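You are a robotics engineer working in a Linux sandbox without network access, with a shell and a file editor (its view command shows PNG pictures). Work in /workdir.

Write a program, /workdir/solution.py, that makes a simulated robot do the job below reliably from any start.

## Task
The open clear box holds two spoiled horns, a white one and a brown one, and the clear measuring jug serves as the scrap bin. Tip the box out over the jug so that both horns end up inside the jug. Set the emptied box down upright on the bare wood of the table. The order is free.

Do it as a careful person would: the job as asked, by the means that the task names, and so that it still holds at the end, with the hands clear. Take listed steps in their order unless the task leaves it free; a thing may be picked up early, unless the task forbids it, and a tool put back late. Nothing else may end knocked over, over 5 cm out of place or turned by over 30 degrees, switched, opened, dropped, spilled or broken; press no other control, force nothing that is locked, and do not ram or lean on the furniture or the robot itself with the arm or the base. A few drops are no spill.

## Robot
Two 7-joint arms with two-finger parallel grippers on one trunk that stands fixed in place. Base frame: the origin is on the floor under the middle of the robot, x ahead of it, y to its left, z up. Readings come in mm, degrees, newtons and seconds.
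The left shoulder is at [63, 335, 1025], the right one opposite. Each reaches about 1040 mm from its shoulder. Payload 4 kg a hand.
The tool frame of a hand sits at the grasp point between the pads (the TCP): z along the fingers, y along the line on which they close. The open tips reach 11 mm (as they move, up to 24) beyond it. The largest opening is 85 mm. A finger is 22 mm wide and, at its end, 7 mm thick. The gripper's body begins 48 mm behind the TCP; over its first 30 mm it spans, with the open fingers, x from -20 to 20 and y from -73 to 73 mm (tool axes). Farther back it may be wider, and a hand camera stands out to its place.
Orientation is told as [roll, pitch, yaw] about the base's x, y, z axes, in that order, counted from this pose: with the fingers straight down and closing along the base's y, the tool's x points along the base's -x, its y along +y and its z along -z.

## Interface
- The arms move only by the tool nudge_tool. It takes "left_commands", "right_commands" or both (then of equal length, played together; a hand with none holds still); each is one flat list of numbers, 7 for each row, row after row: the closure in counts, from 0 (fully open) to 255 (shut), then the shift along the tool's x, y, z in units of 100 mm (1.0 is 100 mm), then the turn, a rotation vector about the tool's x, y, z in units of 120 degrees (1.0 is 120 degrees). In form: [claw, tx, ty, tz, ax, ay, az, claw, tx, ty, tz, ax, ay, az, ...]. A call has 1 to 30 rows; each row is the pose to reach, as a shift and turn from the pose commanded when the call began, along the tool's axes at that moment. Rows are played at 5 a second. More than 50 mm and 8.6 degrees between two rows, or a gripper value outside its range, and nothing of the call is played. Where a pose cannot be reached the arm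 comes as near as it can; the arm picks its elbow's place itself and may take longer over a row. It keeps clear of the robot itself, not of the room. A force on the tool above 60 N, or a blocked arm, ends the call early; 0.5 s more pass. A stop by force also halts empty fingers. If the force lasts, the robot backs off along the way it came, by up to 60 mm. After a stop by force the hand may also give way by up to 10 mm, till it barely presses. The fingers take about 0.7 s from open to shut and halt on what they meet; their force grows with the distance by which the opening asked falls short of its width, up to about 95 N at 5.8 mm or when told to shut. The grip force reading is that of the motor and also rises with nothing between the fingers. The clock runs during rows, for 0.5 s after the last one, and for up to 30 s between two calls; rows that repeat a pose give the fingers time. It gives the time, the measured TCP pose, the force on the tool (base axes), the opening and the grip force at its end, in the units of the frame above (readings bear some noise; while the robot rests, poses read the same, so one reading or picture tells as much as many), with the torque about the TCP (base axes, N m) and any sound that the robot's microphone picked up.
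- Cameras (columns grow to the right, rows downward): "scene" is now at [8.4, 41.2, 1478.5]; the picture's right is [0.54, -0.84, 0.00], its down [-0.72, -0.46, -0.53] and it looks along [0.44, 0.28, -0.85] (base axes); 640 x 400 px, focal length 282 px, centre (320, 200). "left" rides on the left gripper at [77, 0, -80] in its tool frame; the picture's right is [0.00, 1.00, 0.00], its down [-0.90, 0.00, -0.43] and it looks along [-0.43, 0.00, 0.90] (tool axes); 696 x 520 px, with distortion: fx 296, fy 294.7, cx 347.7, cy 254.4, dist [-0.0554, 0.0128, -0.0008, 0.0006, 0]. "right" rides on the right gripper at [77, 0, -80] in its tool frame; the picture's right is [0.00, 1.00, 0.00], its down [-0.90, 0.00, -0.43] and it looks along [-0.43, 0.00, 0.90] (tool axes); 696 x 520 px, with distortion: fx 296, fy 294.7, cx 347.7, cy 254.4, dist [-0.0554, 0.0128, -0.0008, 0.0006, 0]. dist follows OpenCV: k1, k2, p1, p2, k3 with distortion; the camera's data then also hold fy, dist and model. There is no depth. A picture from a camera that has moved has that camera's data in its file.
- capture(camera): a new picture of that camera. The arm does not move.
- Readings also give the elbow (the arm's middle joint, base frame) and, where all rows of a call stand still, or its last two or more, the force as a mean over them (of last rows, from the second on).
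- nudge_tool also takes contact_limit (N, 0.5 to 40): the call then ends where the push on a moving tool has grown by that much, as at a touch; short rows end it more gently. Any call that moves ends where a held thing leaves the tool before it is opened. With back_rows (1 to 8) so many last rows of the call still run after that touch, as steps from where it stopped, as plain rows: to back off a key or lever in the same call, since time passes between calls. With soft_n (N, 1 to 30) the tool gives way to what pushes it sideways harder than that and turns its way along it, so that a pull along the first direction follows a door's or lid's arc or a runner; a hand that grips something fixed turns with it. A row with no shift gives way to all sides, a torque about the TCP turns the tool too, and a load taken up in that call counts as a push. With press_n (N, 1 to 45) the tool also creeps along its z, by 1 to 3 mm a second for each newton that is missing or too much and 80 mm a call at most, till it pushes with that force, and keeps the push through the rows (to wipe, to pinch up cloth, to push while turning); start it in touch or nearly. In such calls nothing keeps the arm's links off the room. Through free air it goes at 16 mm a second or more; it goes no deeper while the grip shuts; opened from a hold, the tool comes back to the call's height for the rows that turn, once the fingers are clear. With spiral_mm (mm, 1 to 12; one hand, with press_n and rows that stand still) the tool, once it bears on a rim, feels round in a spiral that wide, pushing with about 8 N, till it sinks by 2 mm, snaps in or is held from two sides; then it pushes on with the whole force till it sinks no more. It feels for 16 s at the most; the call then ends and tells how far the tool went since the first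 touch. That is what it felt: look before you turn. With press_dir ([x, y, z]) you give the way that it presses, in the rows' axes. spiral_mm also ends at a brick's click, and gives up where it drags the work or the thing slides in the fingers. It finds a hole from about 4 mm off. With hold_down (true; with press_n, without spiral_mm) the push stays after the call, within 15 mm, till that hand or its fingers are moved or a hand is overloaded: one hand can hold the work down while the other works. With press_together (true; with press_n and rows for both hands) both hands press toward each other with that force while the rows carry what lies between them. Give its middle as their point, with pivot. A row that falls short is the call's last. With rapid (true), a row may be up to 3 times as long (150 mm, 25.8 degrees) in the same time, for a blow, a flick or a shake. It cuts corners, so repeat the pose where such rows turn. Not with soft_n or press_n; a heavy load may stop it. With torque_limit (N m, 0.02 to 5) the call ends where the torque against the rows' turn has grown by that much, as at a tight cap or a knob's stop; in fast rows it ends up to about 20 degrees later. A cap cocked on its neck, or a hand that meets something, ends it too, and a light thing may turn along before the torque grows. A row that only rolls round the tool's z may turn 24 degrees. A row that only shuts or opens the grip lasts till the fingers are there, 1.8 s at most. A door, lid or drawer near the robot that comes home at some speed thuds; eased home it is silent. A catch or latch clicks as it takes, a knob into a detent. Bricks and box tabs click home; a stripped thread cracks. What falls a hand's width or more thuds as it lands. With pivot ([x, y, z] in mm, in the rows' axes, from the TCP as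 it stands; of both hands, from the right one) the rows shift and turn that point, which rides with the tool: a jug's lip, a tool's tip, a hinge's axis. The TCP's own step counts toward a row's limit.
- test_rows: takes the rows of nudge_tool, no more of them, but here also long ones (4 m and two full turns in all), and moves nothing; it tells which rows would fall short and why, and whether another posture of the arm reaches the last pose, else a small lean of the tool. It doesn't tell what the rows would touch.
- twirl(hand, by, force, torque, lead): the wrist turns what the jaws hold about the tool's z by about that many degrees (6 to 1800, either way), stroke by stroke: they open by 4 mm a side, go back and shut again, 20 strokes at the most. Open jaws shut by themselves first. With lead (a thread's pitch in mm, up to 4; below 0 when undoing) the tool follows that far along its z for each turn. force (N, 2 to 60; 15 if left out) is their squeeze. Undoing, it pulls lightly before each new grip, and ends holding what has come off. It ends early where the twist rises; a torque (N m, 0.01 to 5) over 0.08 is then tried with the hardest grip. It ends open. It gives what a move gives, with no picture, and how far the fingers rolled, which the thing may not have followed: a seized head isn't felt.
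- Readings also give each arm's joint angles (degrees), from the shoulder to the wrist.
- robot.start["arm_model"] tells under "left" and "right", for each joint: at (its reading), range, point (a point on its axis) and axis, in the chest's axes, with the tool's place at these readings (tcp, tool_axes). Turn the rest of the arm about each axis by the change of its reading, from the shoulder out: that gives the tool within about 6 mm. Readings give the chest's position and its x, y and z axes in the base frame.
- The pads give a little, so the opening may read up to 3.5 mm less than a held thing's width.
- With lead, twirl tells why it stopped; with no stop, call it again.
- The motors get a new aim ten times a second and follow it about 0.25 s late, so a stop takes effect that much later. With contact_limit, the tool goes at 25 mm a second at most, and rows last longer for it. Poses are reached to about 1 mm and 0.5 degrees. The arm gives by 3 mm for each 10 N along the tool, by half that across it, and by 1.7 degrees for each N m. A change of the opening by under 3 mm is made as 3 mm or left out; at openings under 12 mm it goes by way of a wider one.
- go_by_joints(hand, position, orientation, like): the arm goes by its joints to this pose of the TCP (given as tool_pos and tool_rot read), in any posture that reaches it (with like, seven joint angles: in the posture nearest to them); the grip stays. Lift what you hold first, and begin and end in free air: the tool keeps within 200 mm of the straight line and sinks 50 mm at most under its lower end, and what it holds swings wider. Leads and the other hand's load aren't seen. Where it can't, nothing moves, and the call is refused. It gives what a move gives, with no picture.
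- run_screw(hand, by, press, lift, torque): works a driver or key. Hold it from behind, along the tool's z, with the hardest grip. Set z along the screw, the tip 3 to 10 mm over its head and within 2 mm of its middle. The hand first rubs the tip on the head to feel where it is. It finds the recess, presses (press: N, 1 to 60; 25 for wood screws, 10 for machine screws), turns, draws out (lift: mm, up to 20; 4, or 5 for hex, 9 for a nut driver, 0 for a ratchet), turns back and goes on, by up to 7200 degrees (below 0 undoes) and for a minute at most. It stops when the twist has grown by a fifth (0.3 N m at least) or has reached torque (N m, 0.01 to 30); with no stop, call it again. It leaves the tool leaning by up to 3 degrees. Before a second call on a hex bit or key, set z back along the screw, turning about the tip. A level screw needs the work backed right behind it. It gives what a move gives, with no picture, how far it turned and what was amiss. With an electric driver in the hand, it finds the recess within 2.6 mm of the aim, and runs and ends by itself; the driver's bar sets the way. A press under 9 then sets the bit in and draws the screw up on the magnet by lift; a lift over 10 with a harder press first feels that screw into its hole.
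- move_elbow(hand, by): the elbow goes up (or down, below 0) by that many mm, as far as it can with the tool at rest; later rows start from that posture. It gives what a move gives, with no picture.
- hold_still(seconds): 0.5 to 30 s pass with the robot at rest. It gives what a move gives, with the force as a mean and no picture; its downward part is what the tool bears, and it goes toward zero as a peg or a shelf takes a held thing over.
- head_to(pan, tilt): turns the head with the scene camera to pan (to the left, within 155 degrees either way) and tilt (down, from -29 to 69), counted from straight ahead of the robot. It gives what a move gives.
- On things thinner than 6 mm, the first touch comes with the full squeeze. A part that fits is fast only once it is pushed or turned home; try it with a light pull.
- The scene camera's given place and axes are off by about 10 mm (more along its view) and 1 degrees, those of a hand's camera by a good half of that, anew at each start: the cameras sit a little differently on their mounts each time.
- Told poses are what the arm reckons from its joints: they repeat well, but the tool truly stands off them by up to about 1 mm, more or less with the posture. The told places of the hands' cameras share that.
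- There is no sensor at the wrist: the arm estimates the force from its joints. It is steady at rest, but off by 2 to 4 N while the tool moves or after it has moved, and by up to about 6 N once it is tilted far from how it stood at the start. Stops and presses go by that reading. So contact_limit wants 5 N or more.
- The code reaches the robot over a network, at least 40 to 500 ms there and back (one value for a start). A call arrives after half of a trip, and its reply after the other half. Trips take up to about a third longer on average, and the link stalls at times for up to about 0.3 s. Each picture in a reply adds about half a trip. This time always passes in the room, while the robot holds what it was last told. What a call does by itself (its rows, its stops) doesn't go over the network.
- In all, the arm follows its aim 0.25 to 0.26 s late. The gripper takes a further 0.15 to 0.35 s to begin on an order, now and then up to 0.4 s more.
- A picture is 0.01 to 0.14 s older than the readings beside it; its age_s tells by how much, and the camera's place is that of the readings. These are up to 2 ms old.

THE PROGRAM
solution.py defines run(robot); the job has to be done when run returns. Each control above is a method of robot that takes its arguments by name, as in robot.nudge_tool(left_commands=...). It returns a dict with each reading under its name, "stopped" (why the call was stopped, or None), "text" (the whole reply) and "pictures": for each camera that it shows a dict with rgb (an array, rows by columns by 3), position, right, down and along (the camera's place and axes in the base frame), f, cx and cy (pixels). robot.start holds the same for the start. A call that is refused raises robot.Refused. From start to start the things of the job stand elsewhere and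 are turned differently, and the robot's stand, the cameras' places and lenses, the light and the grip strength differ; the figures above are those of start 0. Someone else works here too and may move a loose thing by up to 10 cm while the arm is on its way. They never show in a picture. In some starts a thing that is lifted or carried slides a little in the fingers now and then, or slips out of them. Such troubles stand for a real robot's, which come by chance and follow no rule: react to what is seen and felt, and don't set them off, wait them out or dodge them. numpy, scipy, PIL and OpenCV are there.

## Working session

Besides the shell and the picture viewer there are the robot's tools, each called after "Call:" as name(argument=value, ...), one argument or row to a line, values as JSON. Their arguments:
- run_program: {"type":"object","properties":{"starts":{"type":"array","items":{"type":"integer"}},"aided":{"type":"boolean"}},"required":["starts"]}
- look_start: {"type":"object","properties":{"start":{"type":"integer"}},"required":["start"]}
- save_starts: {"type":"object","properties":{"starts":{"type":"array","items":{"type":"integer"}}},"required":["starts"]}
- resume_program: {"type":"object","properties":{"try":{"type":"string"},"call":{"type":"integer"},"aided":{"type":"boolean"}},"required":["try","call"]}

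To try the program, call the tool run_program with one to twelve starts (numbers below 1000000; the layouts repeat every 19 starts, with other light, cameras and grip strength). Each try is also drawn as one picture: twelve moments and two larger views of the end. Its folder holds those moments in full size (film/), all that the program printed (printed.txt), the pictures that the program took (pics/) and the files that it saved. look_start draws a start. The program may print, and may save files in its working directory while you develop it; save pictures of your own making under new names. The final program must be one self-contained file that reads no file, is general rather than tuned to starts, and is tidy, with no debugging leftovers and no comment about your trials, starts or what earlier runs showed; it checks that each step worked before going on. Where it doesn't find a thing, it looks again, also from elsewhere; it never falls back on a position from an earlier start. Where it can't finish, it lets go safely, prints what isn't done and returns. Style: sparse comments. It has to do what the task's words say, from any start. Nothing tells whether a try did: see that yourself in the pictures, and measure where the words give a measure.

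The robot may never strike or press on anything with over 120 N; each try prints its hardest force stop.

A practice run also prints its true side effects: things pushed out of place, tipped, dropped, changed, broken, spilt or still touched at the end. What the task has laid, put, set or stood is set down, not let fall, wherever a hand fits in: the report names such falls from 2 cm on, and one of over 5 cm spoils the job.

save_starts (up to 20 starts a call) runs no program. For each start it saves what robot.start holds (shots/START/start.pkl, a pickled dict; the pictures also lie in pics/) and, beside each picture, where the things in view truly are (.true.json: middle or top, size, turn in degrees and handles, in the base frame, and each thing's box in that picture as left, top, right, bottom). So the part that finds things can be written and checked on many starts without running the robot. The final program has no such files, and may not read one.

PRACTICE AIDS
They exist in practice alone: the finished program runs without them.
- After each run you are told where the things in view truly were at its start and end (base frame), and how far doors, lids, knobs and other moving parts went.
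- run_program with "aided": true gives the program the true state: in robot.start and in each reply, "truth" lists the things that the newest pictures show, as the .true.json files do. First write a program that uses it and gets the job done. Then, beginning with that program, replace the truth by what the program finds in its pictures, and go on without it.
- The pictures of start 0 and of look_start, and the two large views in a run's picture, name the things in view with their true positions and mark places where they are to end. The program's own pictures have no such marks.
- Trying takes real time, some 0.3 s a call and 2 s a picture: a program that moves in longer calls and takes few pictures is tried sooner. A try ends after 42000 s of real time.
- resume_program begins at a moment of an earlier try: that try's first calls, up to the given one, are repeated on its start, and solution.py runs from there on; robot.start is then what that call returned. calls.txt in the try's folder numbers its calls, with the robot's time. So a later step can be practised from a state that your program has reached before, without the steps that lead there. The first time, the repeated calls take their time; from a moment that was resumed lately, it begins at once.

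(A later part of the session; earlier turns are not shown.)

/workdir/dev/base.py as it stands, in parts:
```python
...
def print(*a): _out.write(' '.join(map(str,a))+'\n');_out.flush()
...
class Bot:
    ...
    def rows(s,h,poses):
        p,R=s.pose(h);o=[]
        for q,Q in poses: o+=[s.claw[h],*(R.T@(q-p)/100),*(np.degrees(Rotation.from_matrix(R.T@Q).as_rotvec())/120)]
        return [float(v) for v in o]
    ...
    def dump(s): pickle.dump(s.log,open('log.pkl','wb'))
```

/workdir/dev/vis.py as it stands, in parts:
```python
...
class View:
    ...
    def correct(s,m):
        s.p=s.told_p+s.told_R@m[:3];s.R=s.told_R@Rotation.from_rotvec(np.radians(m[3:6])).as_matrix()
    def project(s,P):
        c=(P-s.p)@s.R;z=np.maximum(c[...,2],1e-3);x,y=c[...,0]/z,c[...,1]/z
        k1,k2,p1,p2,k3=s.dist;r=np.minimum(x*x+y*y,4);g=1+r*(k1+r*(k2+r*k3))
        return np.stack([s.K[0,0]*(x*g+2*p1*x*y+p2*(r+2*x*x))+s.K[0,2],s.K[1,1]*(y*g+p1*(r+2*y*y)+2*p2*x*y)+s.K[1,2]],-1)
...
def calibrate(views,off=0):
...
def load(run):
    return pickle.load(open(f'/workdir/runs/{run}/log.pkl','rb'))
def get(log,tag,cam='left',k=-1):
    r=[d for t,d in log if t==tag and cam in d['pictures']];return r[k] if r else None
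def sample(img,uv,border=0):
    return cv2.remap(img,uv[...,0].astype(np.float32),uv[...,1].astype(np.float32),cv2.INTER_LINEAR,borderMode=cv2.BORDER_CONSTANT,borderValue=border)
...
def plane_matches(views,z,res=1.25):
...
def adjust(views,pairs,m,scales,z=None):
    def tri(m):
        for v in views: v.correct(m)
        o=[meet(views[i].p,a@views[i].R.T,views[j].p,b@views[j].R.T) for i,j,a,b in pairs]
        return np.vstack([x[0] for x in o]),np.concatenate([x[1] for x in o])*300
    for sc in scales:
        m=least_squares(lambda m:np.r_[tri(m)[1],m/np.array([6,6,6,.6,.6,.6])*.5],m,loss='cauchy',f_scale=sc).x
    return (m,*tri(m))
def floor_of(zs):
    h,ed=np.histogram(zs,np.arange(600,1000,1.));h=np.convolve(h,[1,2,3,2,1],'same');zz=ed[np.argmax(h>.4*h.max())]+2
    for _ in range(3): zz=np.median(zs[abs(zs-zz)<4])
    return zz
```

Call:
run_program(
  starts=[122,104,105,106,107,108,109,110,111,112,113,114],
  aided=true,
)

```text
start 122: the program ran to its end; ended at 79 s after 54 calls; force stops 0; side effects: none; picture: runs/010_start122/film.png
truly, at the start (base frame, mm): left horn middle [563.0, -144.0, 798.0], turned -94.0 degrees; measuring jug middle [611.0, 150.0, 835.0], turned 122.0 degrees; painted horn middle [558.0, -213.0, 799.0], turned -94.0 degrees; food box middle [557.0, -179.0, 793.0], turned -94.0 degrees; craft table top [852.0, -199.0, 763.0], turned -94.0 degrees
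truly, at the end (base frame, mm): left horn middle [598.0, 139.0, 778.0], turned -167.0 degrees; measuring jug middle [611.0, 149.0, 835.0], turned 126.0 degrees; painted horn middle [633.0, 124.0, 777.0], turned 7.0 degrees; food box middle [557.0, -180.0, 793.0], turned -94.0 degrees; craft table top [852.0, -199.0, 763.0], turned -94.0 degrees; checked tea towel middle [858.0, 235.0, 774.0], its own corners [[750.0, 326.0, 766.0], [747.0, 317.0, 772.0], [741.0, 311.0, 777.0], [761.0, 328.0, 781.0]], 26% lying open

start 104: the program ran to its end; ended at 93 s after 52 calls; force stops 0; side effects: none; picture: runs/010_start104/film.png
truly, at the start (base frame, mm): left horn middle [560.0, -5.0, 801.0], turned -84.0 degrees; measuring jug middle [467.0, 303.0, 839.0], turned -135.0 degrees; painted horn middle [567.0, -74.0, 802.0], turned -84.0 degrees; food box middle [560.0, -41.0, 796.0], turned -84.0 degrees; craft table top [854.0, -11.0, 766.0], turned -84.0 degrees
truly, at the end (base frame, mm): left horn middle [475.0, 321.0, 781.0], turned -61.0 degrees; measuring jug middle [467.0, 303.0, 839.0], turned -135.0 degrees; painted horn middle [497.0, 295.0, 781.0], turned -94.0 degrees; food box middle [560.0, -40.0, 796.0], turned -84.0 degrees; craft table top [854.0, -11.0, 766.0], turned -84.0 degrees

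start 105: the program ran to its end; ended at 74 s after 52 calls; force stops 0; side effects: none; picture: runs/010_start105/film.png
truly, at the start (base frame, mm): left horn middle [576.0, 4.0, 787.0], turned -87.0 degrees; measuring jug middle [502.0, 378.0, 825.0], turned -40.0 degrees; painted horn middle [580.0, -65.0, 788.0], turned -87.0 degrees; food box middle [574.0, -32.0, 783.0], turned -87.0 degrees
truly, at the end (base frame, mm): left horn middle [499.0, 395.0, 768.0], turned -166.0 degrees; measuring jug middle [501.0, 382.0, 825.0], turned -42.0 degrees; painted horn middle [478.0, 394.0, 767.0], turned 65.0 degrees; food box middle [573.0, -32.0, 783.0], turned -86.0 degrees

start 106: the program ran to its end; ended at 71 s after 54 calls; force stops 0; side effects: none; picture: runs/010_start106/film.png
truly, at the start (base frame, mm): left horn middle [639.0, -59.0, 788.0], turned -86.0 degrees; measuring jug middle [617.0, 144.0, 825.0], turned 1.0 degrees; painted horn middle [643.0, -128.0, 789.0], turned -86.0 degrees; food box middle [637.0, -95.0, 783.0], turned -86.0 degrees; craft table top [933.0, -75.0, 753.0], turned -86.0 degrees
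truly, at the end (base frame, mm): left horn middle [591.0, 169.0, 768.0], turned 134.0 degrees; measuring jug middle [617.0, 146.0, 825.0], turned 6.0 degrees; painted horn middle [599.0, 136.0, 768.0], turned 174.0 degrees; food box middle [638.0, -95.0, 783.0], turned -86.0 degrees; craft table top [933.0, -75.0, 753.0], turned -86.0 degrees

start 107: the program ran to its end; ended at 89 s after 52 calls; force stops 0; side effects: none; picture: runs/010_start107/film.png
truly, at the start (base frame, mm): left horn middle [565.0, -58.0, 800.0], turned -87.0 degrees; measuring jug middle [482.0, 284.0, 838.0], turned -63.0 degrees; painted horn middle [569.0, -127.0, 801.0], turned -87.0 degrees; food box middle [563.0, -94.0, 796.0], turned -87.0 degrees; craft table top [859.0, -77.0, 766.0], turned -87.0 degrees
truly, at the end (base frame, mm): left horn middle [457.0, 273.0, 781.0], turned -108.0 degrees; measuring jug middle [481.0, 285.0, 838.0], turned -62.0 degrees; painted horn middle [468.0, 306.0, 781.0], turned 71.0 degrees; food box middle [563.0, -84.0, 796.0], turned -87.0 degrees; craft table top [859.0, -77.0, 766.0], turned -87.0 degrees

start 108: the program ran to its end; ended at 95 s after 52 calls; force stops 0; side effects: none; picture: runs/010_start108/film.png
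truly, at the start (base frame, mm): left horn middle [564.0, 17.0, 788.0], turned -85.0 degrees; measuring jug middle [477.0, 236.0, 826.0], turned -86.0 degrees; painted horn middle [569.0, -52.0, 789.0], turned -85.0 degrees; food box middle [563.0, -19.0, 784.0], turned -85.0 degrees; craft table top [858.0, 4.0, 754.0], turned -85.0 degrees
truly, at the end (base frame, mm): left horn middle [489.0, 224.0, 769.0], turned -47.0 degrees; measuring jug middle [478.0, 235.0, 826.0], turned -86.0 degrees; painted horn middle [462.0, 255.0, 769.0], turned 153.0 degrees; food box middle [562.0, -19.0, 784.0], turned -85.0 degrees; craft table top [858.0, 4.0, 754.0], turned -85.0 degrees

start 109: the program ran to its end; ended at 91 s after 53 calls; force stops 0; side effects: none; picture: runs/010_start109/film.png
truly, at the start (base frame, mm): left horn middle [618.0, -10.0, 801.0], turned -83.0 degrees; measuring jug middle [567.0, 261.0, 839.0], turned -95.0 degrees; painted horn middle [626.0, -79.0, 802.0], turned -83.0 degrees; food box middle [618.0, -46.0, 797.0], turned -83.0 degrees; craft table top [912.0, -11.0, 767.0], turned -83.0 degrees
truly, at the end (base frame, mm): left horn middle [543.0, 279.0, 781.0], turned 140.0 degrees; measuring jug middle [567.0, 263.0, 839.0], turned -95.0 degrees; painted horn middle [574.0, 275.0, 782.0], turned 114.0 degrees; food box middle [616.0, -45.0, 797.0], turned -82.0 degrees; craft table top [912.0, -11.0, 767.0], turned -83.0 degrees

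start 110: the program ran to its end; ended at 93 s after 55 calls; force stops 0; side effects: none; picture: runs/010_start110/film.png
truly, at the start (base frame, mm): left horn middle [586.0, -123.0, 803.0], turned -96.0 degrees; measuring jug middle [535.0, 45.0, 840.0], turned -176.0 degrees; painted horn middle [578.0, -192.0, 804.0], turned -96.0 degrees; food box middle [578.0, -158.0, 798.0], turned -96.0 degrees; craft table top [872.0, -191.0, 768.0], turned -96.0 degrees
truly, at the end (base frame, mm): left horn middle [554.0, 52.0, 782.0], turned -134.0 degrees; measuring jug middle [534.0, 45.0, 840.0], turned -177.0 degrees; painted horn middle [540.0, 17.0, 804.0], turned -136.0 degrees; food box middle [577.0, -158.0, 798.0], turned -96.0 degrees; craft table top [872.0, -191.0, 768.0], turned -96.0 degrees

start 111: the program ran to its end; ended at 79 s after 52 calls; force stops 0; side effects: none; picture: runs/010_start111/film.png
truly, at the start (base frame, mm): left horn middle [587.0, -57.0, 799.0], turned -93.0 degrees; measuring jug middle [604.0, 294.0, 837.0], turned 178.0 degrees; painted horn middle [583.0, -126.0, 800.0], turned -93.0 degrees; food box middle [581.0, -92.0, 795.0], turned -93.0 degrees; craft table top [876.0, -110.0, 764.0], turned -93.0 degrees
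truly, at the end (base frame, mm): left horn middle [620.0, 281.0, 799.0], turned 7.0 degrees; measuring jug middle [603.0, 292.0, 837.0], turned 176.0 degrees; painted horn middle [606.0, 305.0, 779.0], turned -41.0 degrees; food box middle [583.0, -91.0, 795.0], turned -92.0 degrees; craft table top [876.0, -110.0, 764.0], turned -93.0 degrees; checked tea towel middle [880.0, 324.0, 776.0], its own corners [[770.0, 415.0, 767.0], [768.0, 405.0, 773.0], [762.0, 399.0, 779.0], [782.0, 417.0, 782.0]], 26% lying open

start 112: the program ran to its end; ended at 79 s after 53 calls; force stops 0; side effects: none; picture: runs/010_start112/film.png
truly, at the start (base frame, mm): left horn middle [561.0, -114.0, 795.0], turned -94.0 degrees; measuring jug middle [587.0, 130.0, 832.0], turned -28.0 degrees; painted horn middle [556.0, -183.0, 796.0], turned -94.0 degrees; food box middle [555.0, -149.0, 790.0], turned -94.0 degrees; craft table top [850.0, -171.0, 760.0], turned -94.0 degrees
truly, at the end (base frame, mm): left horn middle [577.0, 161.0, 775.0], turned 45.0 degrees; measuring jug middle [589.0, 130.0, 832.0], turned -27.0 degrees; painted horn middle [571.0, 121.0, 775.0], turned -17.0 degrees; food box middle [556.0, -149.0, 790.0], turned -94.0 degrees; craft table top [850.0, -171.0, 760.0], turned -94.0 degrees

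start 113: the program ran to its end; ended at 86 s after 52 calls; force stops 0; side effects: none; picture: runs/010_start113/film.png
truly, at the start (base frame, mm): left horn middle [601.0, 27.0, 786.0], turned -85.0 degrees; measuring jug middle [528.0, 425.0, 824.0], turned 46.0 degrees; painted horn middle [607.0, -42.0, 787.0], turned -85.0 degrees; food box middle [600.0, -9.0, 782.0], turned -85.0 degrees; craft table top [895.0, 15.0, 752.0], turned -85.0 degrees
truly, at the end (base frame, mm): left horn middle [497.0, 435.0, 767.0], turned 158.0 degrees; measuring jug middle [528.0, 427.0, 824.0], turned 46.0 degrees; painted horn middle [535.0, 413.0, 767.0], turned -34.0 degrees; food box middle [602.0, -9.0, 782.0], turned -85.0 degrees; craft table top [895.0, 15.0, 752.0], turned -85.0 degrees

start 114: the program ran to its end; ended at 73 s after 52 calls; force stops 0; side effects: none; picture: runs/010_start114/film.png
truly, at the start (base frame, mm): left horn middle [592.0, -17.0, 794.0], turned -88.0 degrees; measuring jug middle [519.0, 154.0, 832.0], turned 139.0 degrees; painted horn middle [594.0, -86.0, 795.0], turned -88.0 degrees; food box middle [589.0, -52.0, 790.0], turned -88.0 degrees; craft table top [885.0, -43.0, 760.0], turned -88.0 degrees
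truly, at the end (base frame, mm): left horn middle [515.0, 143.0, 775.0], turned 21.0 degrees; measuring jug middle [519.0, 154.0, 832.0], turned 140.0 degrees; painted horn middle [546.0, 142.0, 775.0], turned -25.0 degrees; food box middle [650.0, -49.0, 790.0], turned -88.0 degrees
```

```bash
cd /workdir; for d in runs/010_*; do echo == $d $(grep '#G' $d/out.txt) $(grep '#U' $d/out.txt | cut -c1-9); grep -E '^!' $d/out.txt | grep -v HEARD | cut -c1-170 | sed 's/ R \[.*//'; done
```

```text
== runs/010_start104 #G 15 -30 #U 90 eve
!INHAND shut 44.3 [-28. -37.  17.] -84.0 0 5.3
== runs/010_start105 #G 15 -30 #U 90 eve
!INHAND shut 33.7 [-26. -38.  17.] -87.0 0 5.3
!MOVED tip110 51.1 measuring jug [502.0, 378.0, 825.0] -40.0 -> [501.0, 382.0, 825.0] -42.0 L [450.6, 382.7, 1019.2]
== runs/010_start106 #G 0 -30 #U 90 eve
!INHAND shut 32.5 [-31. -38.  11.] -86.0 0 5.2
!INHAND grip 64.8 [-31. -39.   9.] -86.0 0 22.8
== runs/010_start107 #G 15 -30 #U 90 eve
!INHAND shut 40.5 [-27. -37.  19.] -87.0 0 5.2
!INHAND tip130 64.2 [-28. -37.  21.] 89.0 130 5.2
!INHAND return 76.0 [-33. -37.  30.] -87.0 1 7.6
!STOPPED down stopped in row 5 (left hand): the force on the tool changed by as much as was asked; the commanded pose now lies on the row's line, as far along as the tool
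!SHORT down left [-1. -0. 12.]
== runs/010_start108 #G 15 -30 #U 90 eve
!INHAND shut 44.5 [-27. -37.  17.] -85.0 0 5.3
!INHAND grip 85.2 [-27. -37.  14.] -85.0 0 22.7
== runs/010_start109 #G 8 -30 #U 90 eve
!INHAND shut 41.3 [-30. -37.  13.] -83.0 0 5.1
== runs/010_start110 #G 8 -30 #U 90 eve
!INHAND shut 38.5 [-29. -37.  12.] -96.0 0 4.8
!SHORT up left [  0.   1. -53.]
!SHORT return left [ -6.  21. 159.]
== runs/010_start111 #G 15 -30 #U 90 eve
!INHAND shut 37.3 [-28. -38.  18.] -93.0 0 5.5
!INHAND tip130 57.9 [-26. -38.  16.] 89.0 130 5.9
!INHAND back 64.6 [-27. -37.  19.] -90.0 1 5.9
== runs/010_start112 #G 8 -30 #U 90 eve
!INHAND shut 35.2 [-28. -38.  14.] -94.0 0 5.1
!INHAND grip 71.8 [-29. -39.  12.] -94.0 0 23.0
== runs/010_start113 #G 15 -30 #U 90 eve
!INHAND shut 39.9 [-27. -39.  17.] -85.0 0 5.2
!INHAND tip110 62.5 [-25. -37.  16.] 90.0 130 5.2
!INHAND back 67.6 [-27. -37.  16.] -89.0 25 5.7
!INHAND return 74.3 [-27. -40.  17.] -85.0 1 5.7
== runs/010_start114 #G 15 -30 #U 90 eve
!INHAND shut 33.0 [-27. -38.  17.] -88.0 0 5.8
!MOVED out 67.1 food box [589.0, -52.0, 790.0] -88.0 -> [612.0, -51.0, 790.0] -88.0 L [543.0, -103.5, 869.2]
!MOVED out2 69.7 food box [612.0, -51.0, 790.0] -88.0 -> [650.0, -49.0, 790.0] -88.0 L [587.9, -13.0, 1008.6]
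== runs/010_start122 #G 0 -30 #U 90 eve
!INHAND shut 36.0 [-30. -38.  11.] -94.0 0 5.3
```

```bash
cd /workdir; cat > dev/t_cal2.py <<'E'
import sys,glob; sys.path.insert(0,'/workdir/dev')
from vis import *
out={}
for d in sorted(glob.glob('runs/009*')+glob.glob('runs/010*')):
    run=d[5:];log=load(run)
    z0=log[0][1]['all']['food box']['foot_top_z'][0]
    views=[View(get(log,t)['pictures']['left']) for t in('v1','v2','v3','v4','j2','j1','over')]
    t=time.time();m,P,e,n=calibrate(views[:4]);zz=floor_of(P[:,2])
    for v in views: v.correct(m)
    pairs=plane_matches(views,zz);m1,P,e=adjust(views,pairs,m,(.5,.3))
    z1=floor_of(P[abs(e)<.6,2])
    print(run,m.round(1),(m1-m).round(1),len(e),f'dz={zz-z0:.1f} {z1-z0:.1f} t={time.time()-t:.1f}')
    out[run]=(m1,z1)
pickle.dump(out,open('/workdir/dev/mounts2.pkl','wb'))
E
python3 dev/t_cal2.py
cat > dev/t_ortho.py <<'E'
import sys; sys.path.insert(0,'/workdir/dev')
from vis import *
M=pickle.load(open('dev/mounts2.pkl','rb'));rows=[]
for run in sys.argv[1:]:
    log=load(run);row=[]
    for tag in('v3','v4','over','pre','out2'):
        d=get(log,tag);v=View(d['pictures']['left'],M[run][0]);b=d['all']['food box'];c=b['centre'];z=b['foot_top_z'][1]
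        xs,ys=c[0]+np.arange(80,-80,-1.),c[1]+np.arange(128,-128,-1.)
        G=np.dstack([*np.meshgrid(xs,ys,indexing='ij'),np.full((len(xs),len(ys)),z)])
        L=np.log(sample(v.rgb,v.project(G)).astype(np.float32)+4);ch=L[...,0]-L[...,2]
        ch=np.clip(128+(ch-np.median(ch))*400,0,255);lu=L.mean(2);lu=np.clip(128+(lu-np.median(lu))*400,0,255)
        row.append(np.vstack([ch,lu]))
    rows.append(np.hstack(row))
cv2.imwrite('/tmp/m.png',np.vstack(rows).astype(np.uint8))
E
python3 dev/t_ortho.py 010_start104 010_start109 010_start113
```

```text
009_start100 [ 5.8  3.2 18.7 -0.3  0.   0. ] [ 1.1 -1.4  2.1 -0.2 -0.2  0.2] 1013 dz=20.0 1.2 t=1.3
009_start101 [-1.3  1.7  8.5  0.2  0.3  0.6] [-0.8 -0.8 -1.1 -0.1  0.1 -0. ] 780 dz=19.2 1.1 t=1.3
009_start102 [ 2.2  4.9  1.6 -0.3 -0.  -0.6] [ 1.8 -1.7  3.1 -0.2 -0.3  0.2] 762 dz=17.6 -2.0 t=1.3
009_start103 [-0.   6.   4.4  0.1  0.4  0.3] [-0.5  1.2  1.   0.1 -0.   0.1] 1070 dz=20.1 1.7 t=1.3
010_start104 [ 1.1  5.6  1.9  0.6  0.6 -0.2] [-0.2 -0.5 -0.6 -0.1  0.   0.1] 1041 dz=20.4 1.2 t=1.1
010_start105 [-1.3  2.3 -0.4  0.1  0.6  0.4] [ 0.3  0.8 -0.8  0.   0.   0. ] 537 dz=20.5 1.5 t=1.2
010_start106 [ 0.6  2.6 -7.3  0.4 -0.4 -0.2] [ 1.2 -1.5  1.5 -0.1 -0.2  0.1] 629 dz=20.2 1.7 t=1.2
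010_start107 [-3.4 -1.8  6.3  0.2 -0.   0.1] [ 0.2 -0.3 -1.2 -0.  -0.  -0. ] 560 dz=18.0 -1.3 t=1.2
010_start108 [ 2.6 -5.5 -7.2  0.3 -0.3 -0.2] [-0.6 -1.   0.8 -0.1  0.  -0. ] 932 dz=19.7 -0.2 t=1.3
010_start109 [  9.7   2.5 -11.3   0.5   0.1   0.2] [ 0.1 -1.7  2.7 -0.2 -0.1  0.1] 545 dz=21.2 0.8 t=1.2
010_start110 [-0.2  1.9  7.4 -0.1 -0.7  0.6] [-1.4 -0.9 -1.2 -0.2  0.1  0.1] 706 dz=18.3 -0.6 t=1.2
010_start111 [ 9.1 -0.6  2.2 -0.1 -0.3 -0.7] [ 0.6  0.7  1.9 -0.  -0.1  0.1] 1210 dz=19.1 2.4 t=1.3
010_start112 [-1.3 14.2 -3.6 -0.1  0.2 -0.3] [-1.1 -1.4 -0.6 -0.1  0.1  0. ] 702 dz=20.7 1.5 t=1.3
010_start113 [ 1.6  1.9  2.9  0.1 -0.8 -0.1] [-0.5 -1.3  0.5 -0.1  0.   0. ] 786 dz=4.0 3.1 t=1.2
010_start114 [-2.8  0.9 -5.7 -0.   0.3  1.1] [ 0.1 -2.1 -0.4 -0.1 -0.  -0.1] 691 dz=2.6 2.5 t=1.4
010_start122 [-3.8  2.  -8.4 -0.6  0.1  0.6] [ 0.3 -0.1 -1.2 -0.1 -0.   0. ] 1034 dz=18.2 1.0 t=1.4
```

View /tmp/m.png

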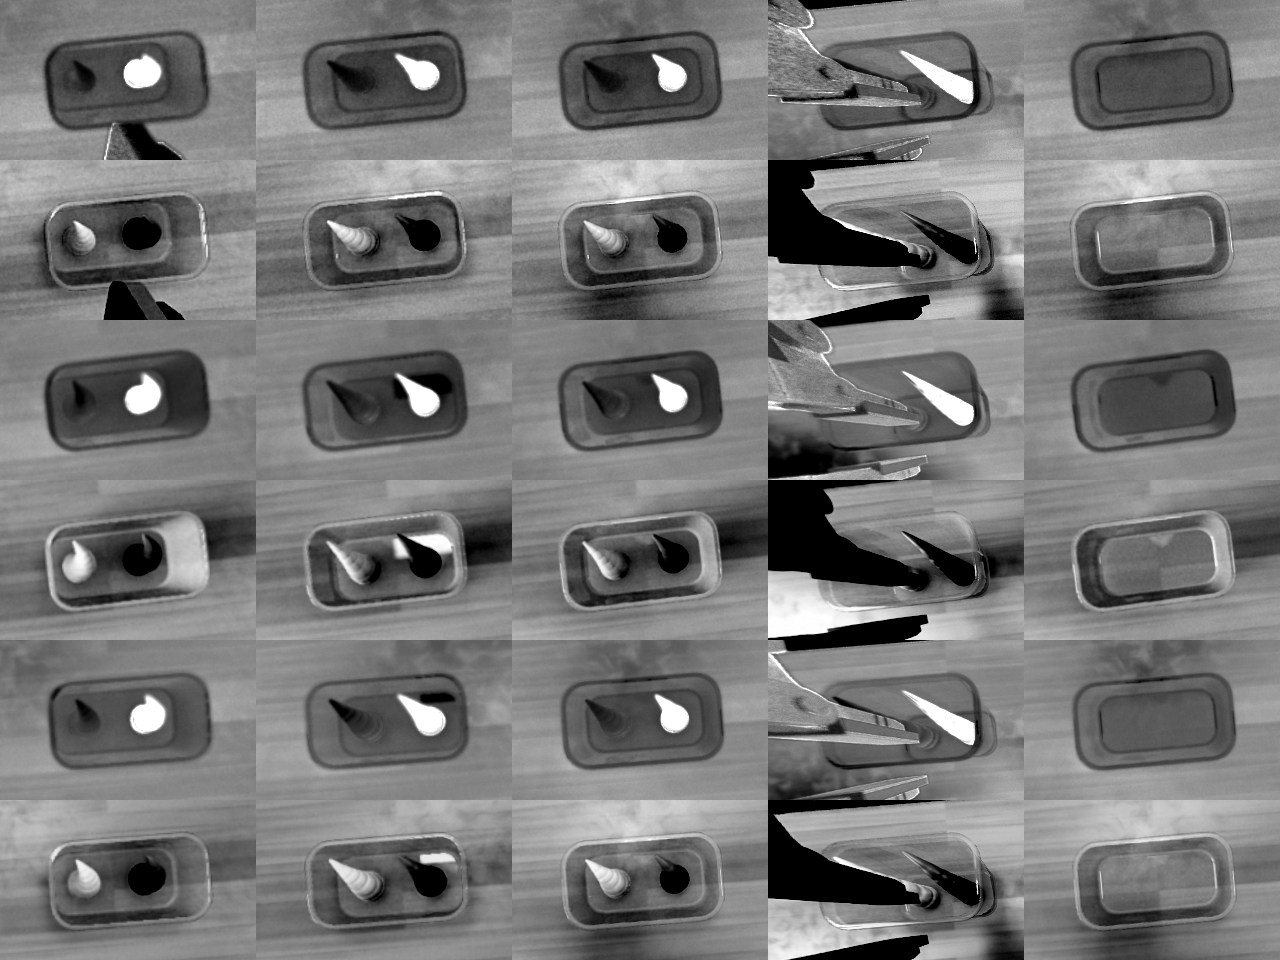

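```bash
cd /workdir; cat > dev/t_jug.py <<'E'
import sys; sys.path.insert(0,'/workdir/dev')
from vis import *
M=pickle.load(open('dev/mounts2.pkl','rb'));rows=[]
def jugpos(j):
    a=np.radians(j['yaw']);c=np.array(j['centre'])-16.5*np.array([np.cos(a),np.sin(a),0]);c[2]=j['foot_top_z'][1];return c
for run in sys.argv[1:]:
    log=load(run);row=[]
    for tag,cam in(('v2','left'),('v3','left'),('j2','left'),('j1','left'),('j3','left'),('tip45','scene')):
        d=get(log,tag,cam);v=View(d['pictures'][cam],M[run][0] if cam=='left' else None);c=jugpos(d['all']['measuring jug'])
        a=np.linspace(0,7,30);ring=np.c_[np.cos(a),np.sin(a),0*a]
        uv=v.project(np.vstack([c+ring*85,c-Z*145+ring*65]));lo,hi=uv.min(0),uv.max(0);s=max((hi-lo)/[213,160]);mid=(lo+hi)/2
        G=np.dstack(np.meshgrid(mid[0]+s*np.arange(-106,107),mid[1]+s*np.arange(-80,80)))
        L=np.log(sample(v.rgb,G).astype(np.float32)+4);ch=L[...,0]-L[...,2]
        ch=np.clip(128+(ch-np.median(ch))*600,0,255);lu=L.mean(2);lu=np.clip(128+(lu-np.median(lu))*300,0,255)
        row.append(np.vstack([ch,lu]))
    rows.append(np.hstack(row))
cv2.imwrite('/tmp/m.png',np.vstack(rows).astype(np.uint8))
E
python3 dev/t_jug.py 010_start104 010_start109 010_start113
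```

```text
(no output)
```

View /tmp/m.png

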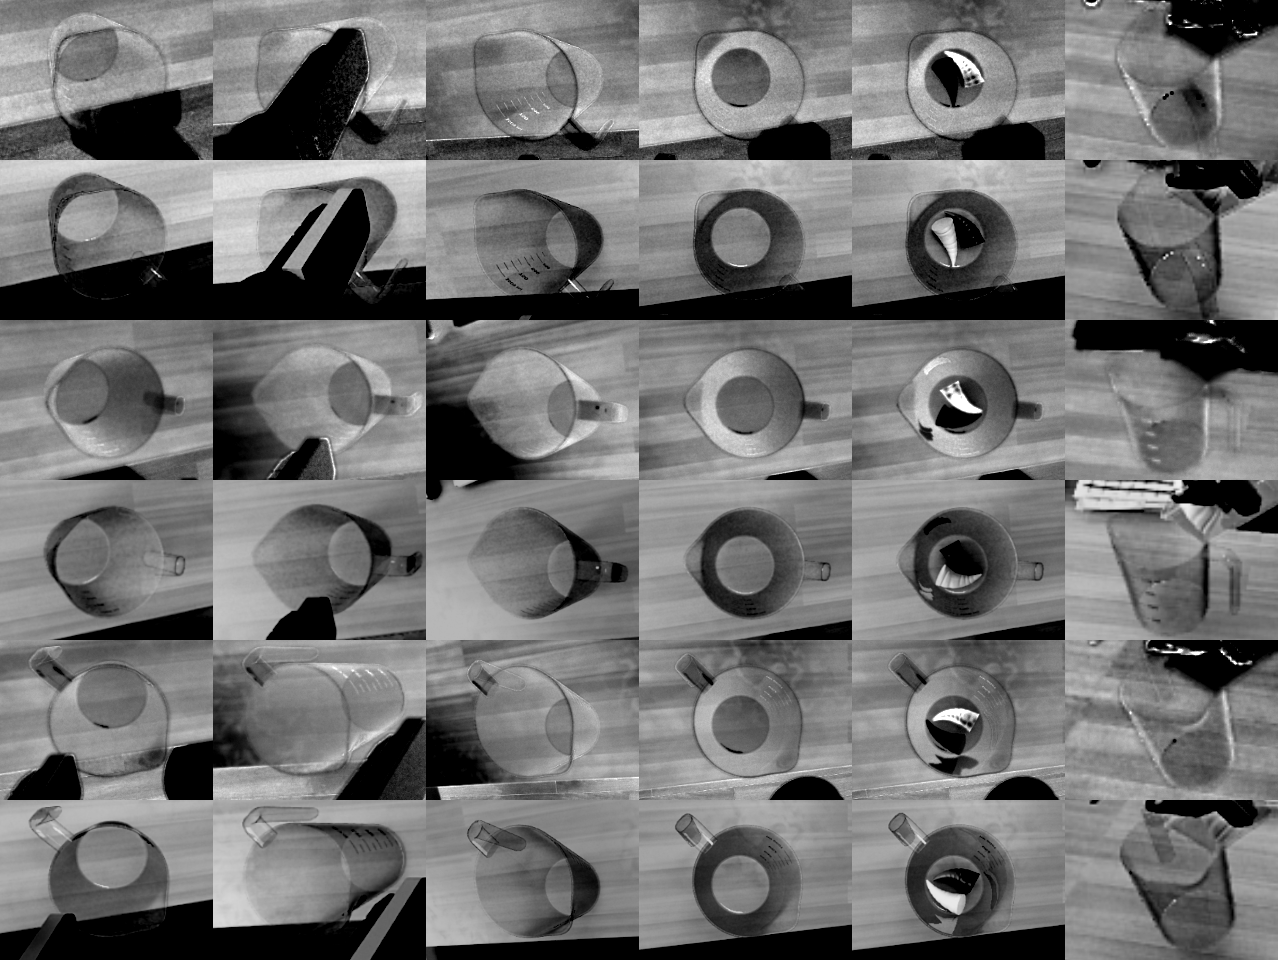

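```bash
cd /workdir; cat > dev/t_head.py <<'E'
import sys,glob; sys.path.insert(0,'/workdir/dev')
from vis import *
def jugpos(j):
    a=np.radians(j['yaw']);c=np.array(j['centre'])-16.5*np.array([np.cos(a),np.sin(a),0]);c[2]=j['foot_top_z'][1];return c
cols=[]
for d in sorted(glob.glob('runs/010*')):
    log=load(d[5:]);col=[]
    for tag in('v2','over','tip20','tip45'):
        r=get(log,tag,'scene');v=View(r['pictures']['scene']);c=jugpos(r['all']['measuring jug'])
        mid=v.project(c-Z*60);G=np.dstack(np.meshgrid(mid[0]+np.arange(-53,53)*.75,mid[1]+np.arange(-65,65)*.75))
        col.append(sample(v.rgb,G))
    cols.append(np.vstack(col))
cv2.imwrite('/tmp/m.png',np.hstack(cols)[...,::-1])
E
python3 dev/t_head.py
```

```text
(no output)
```

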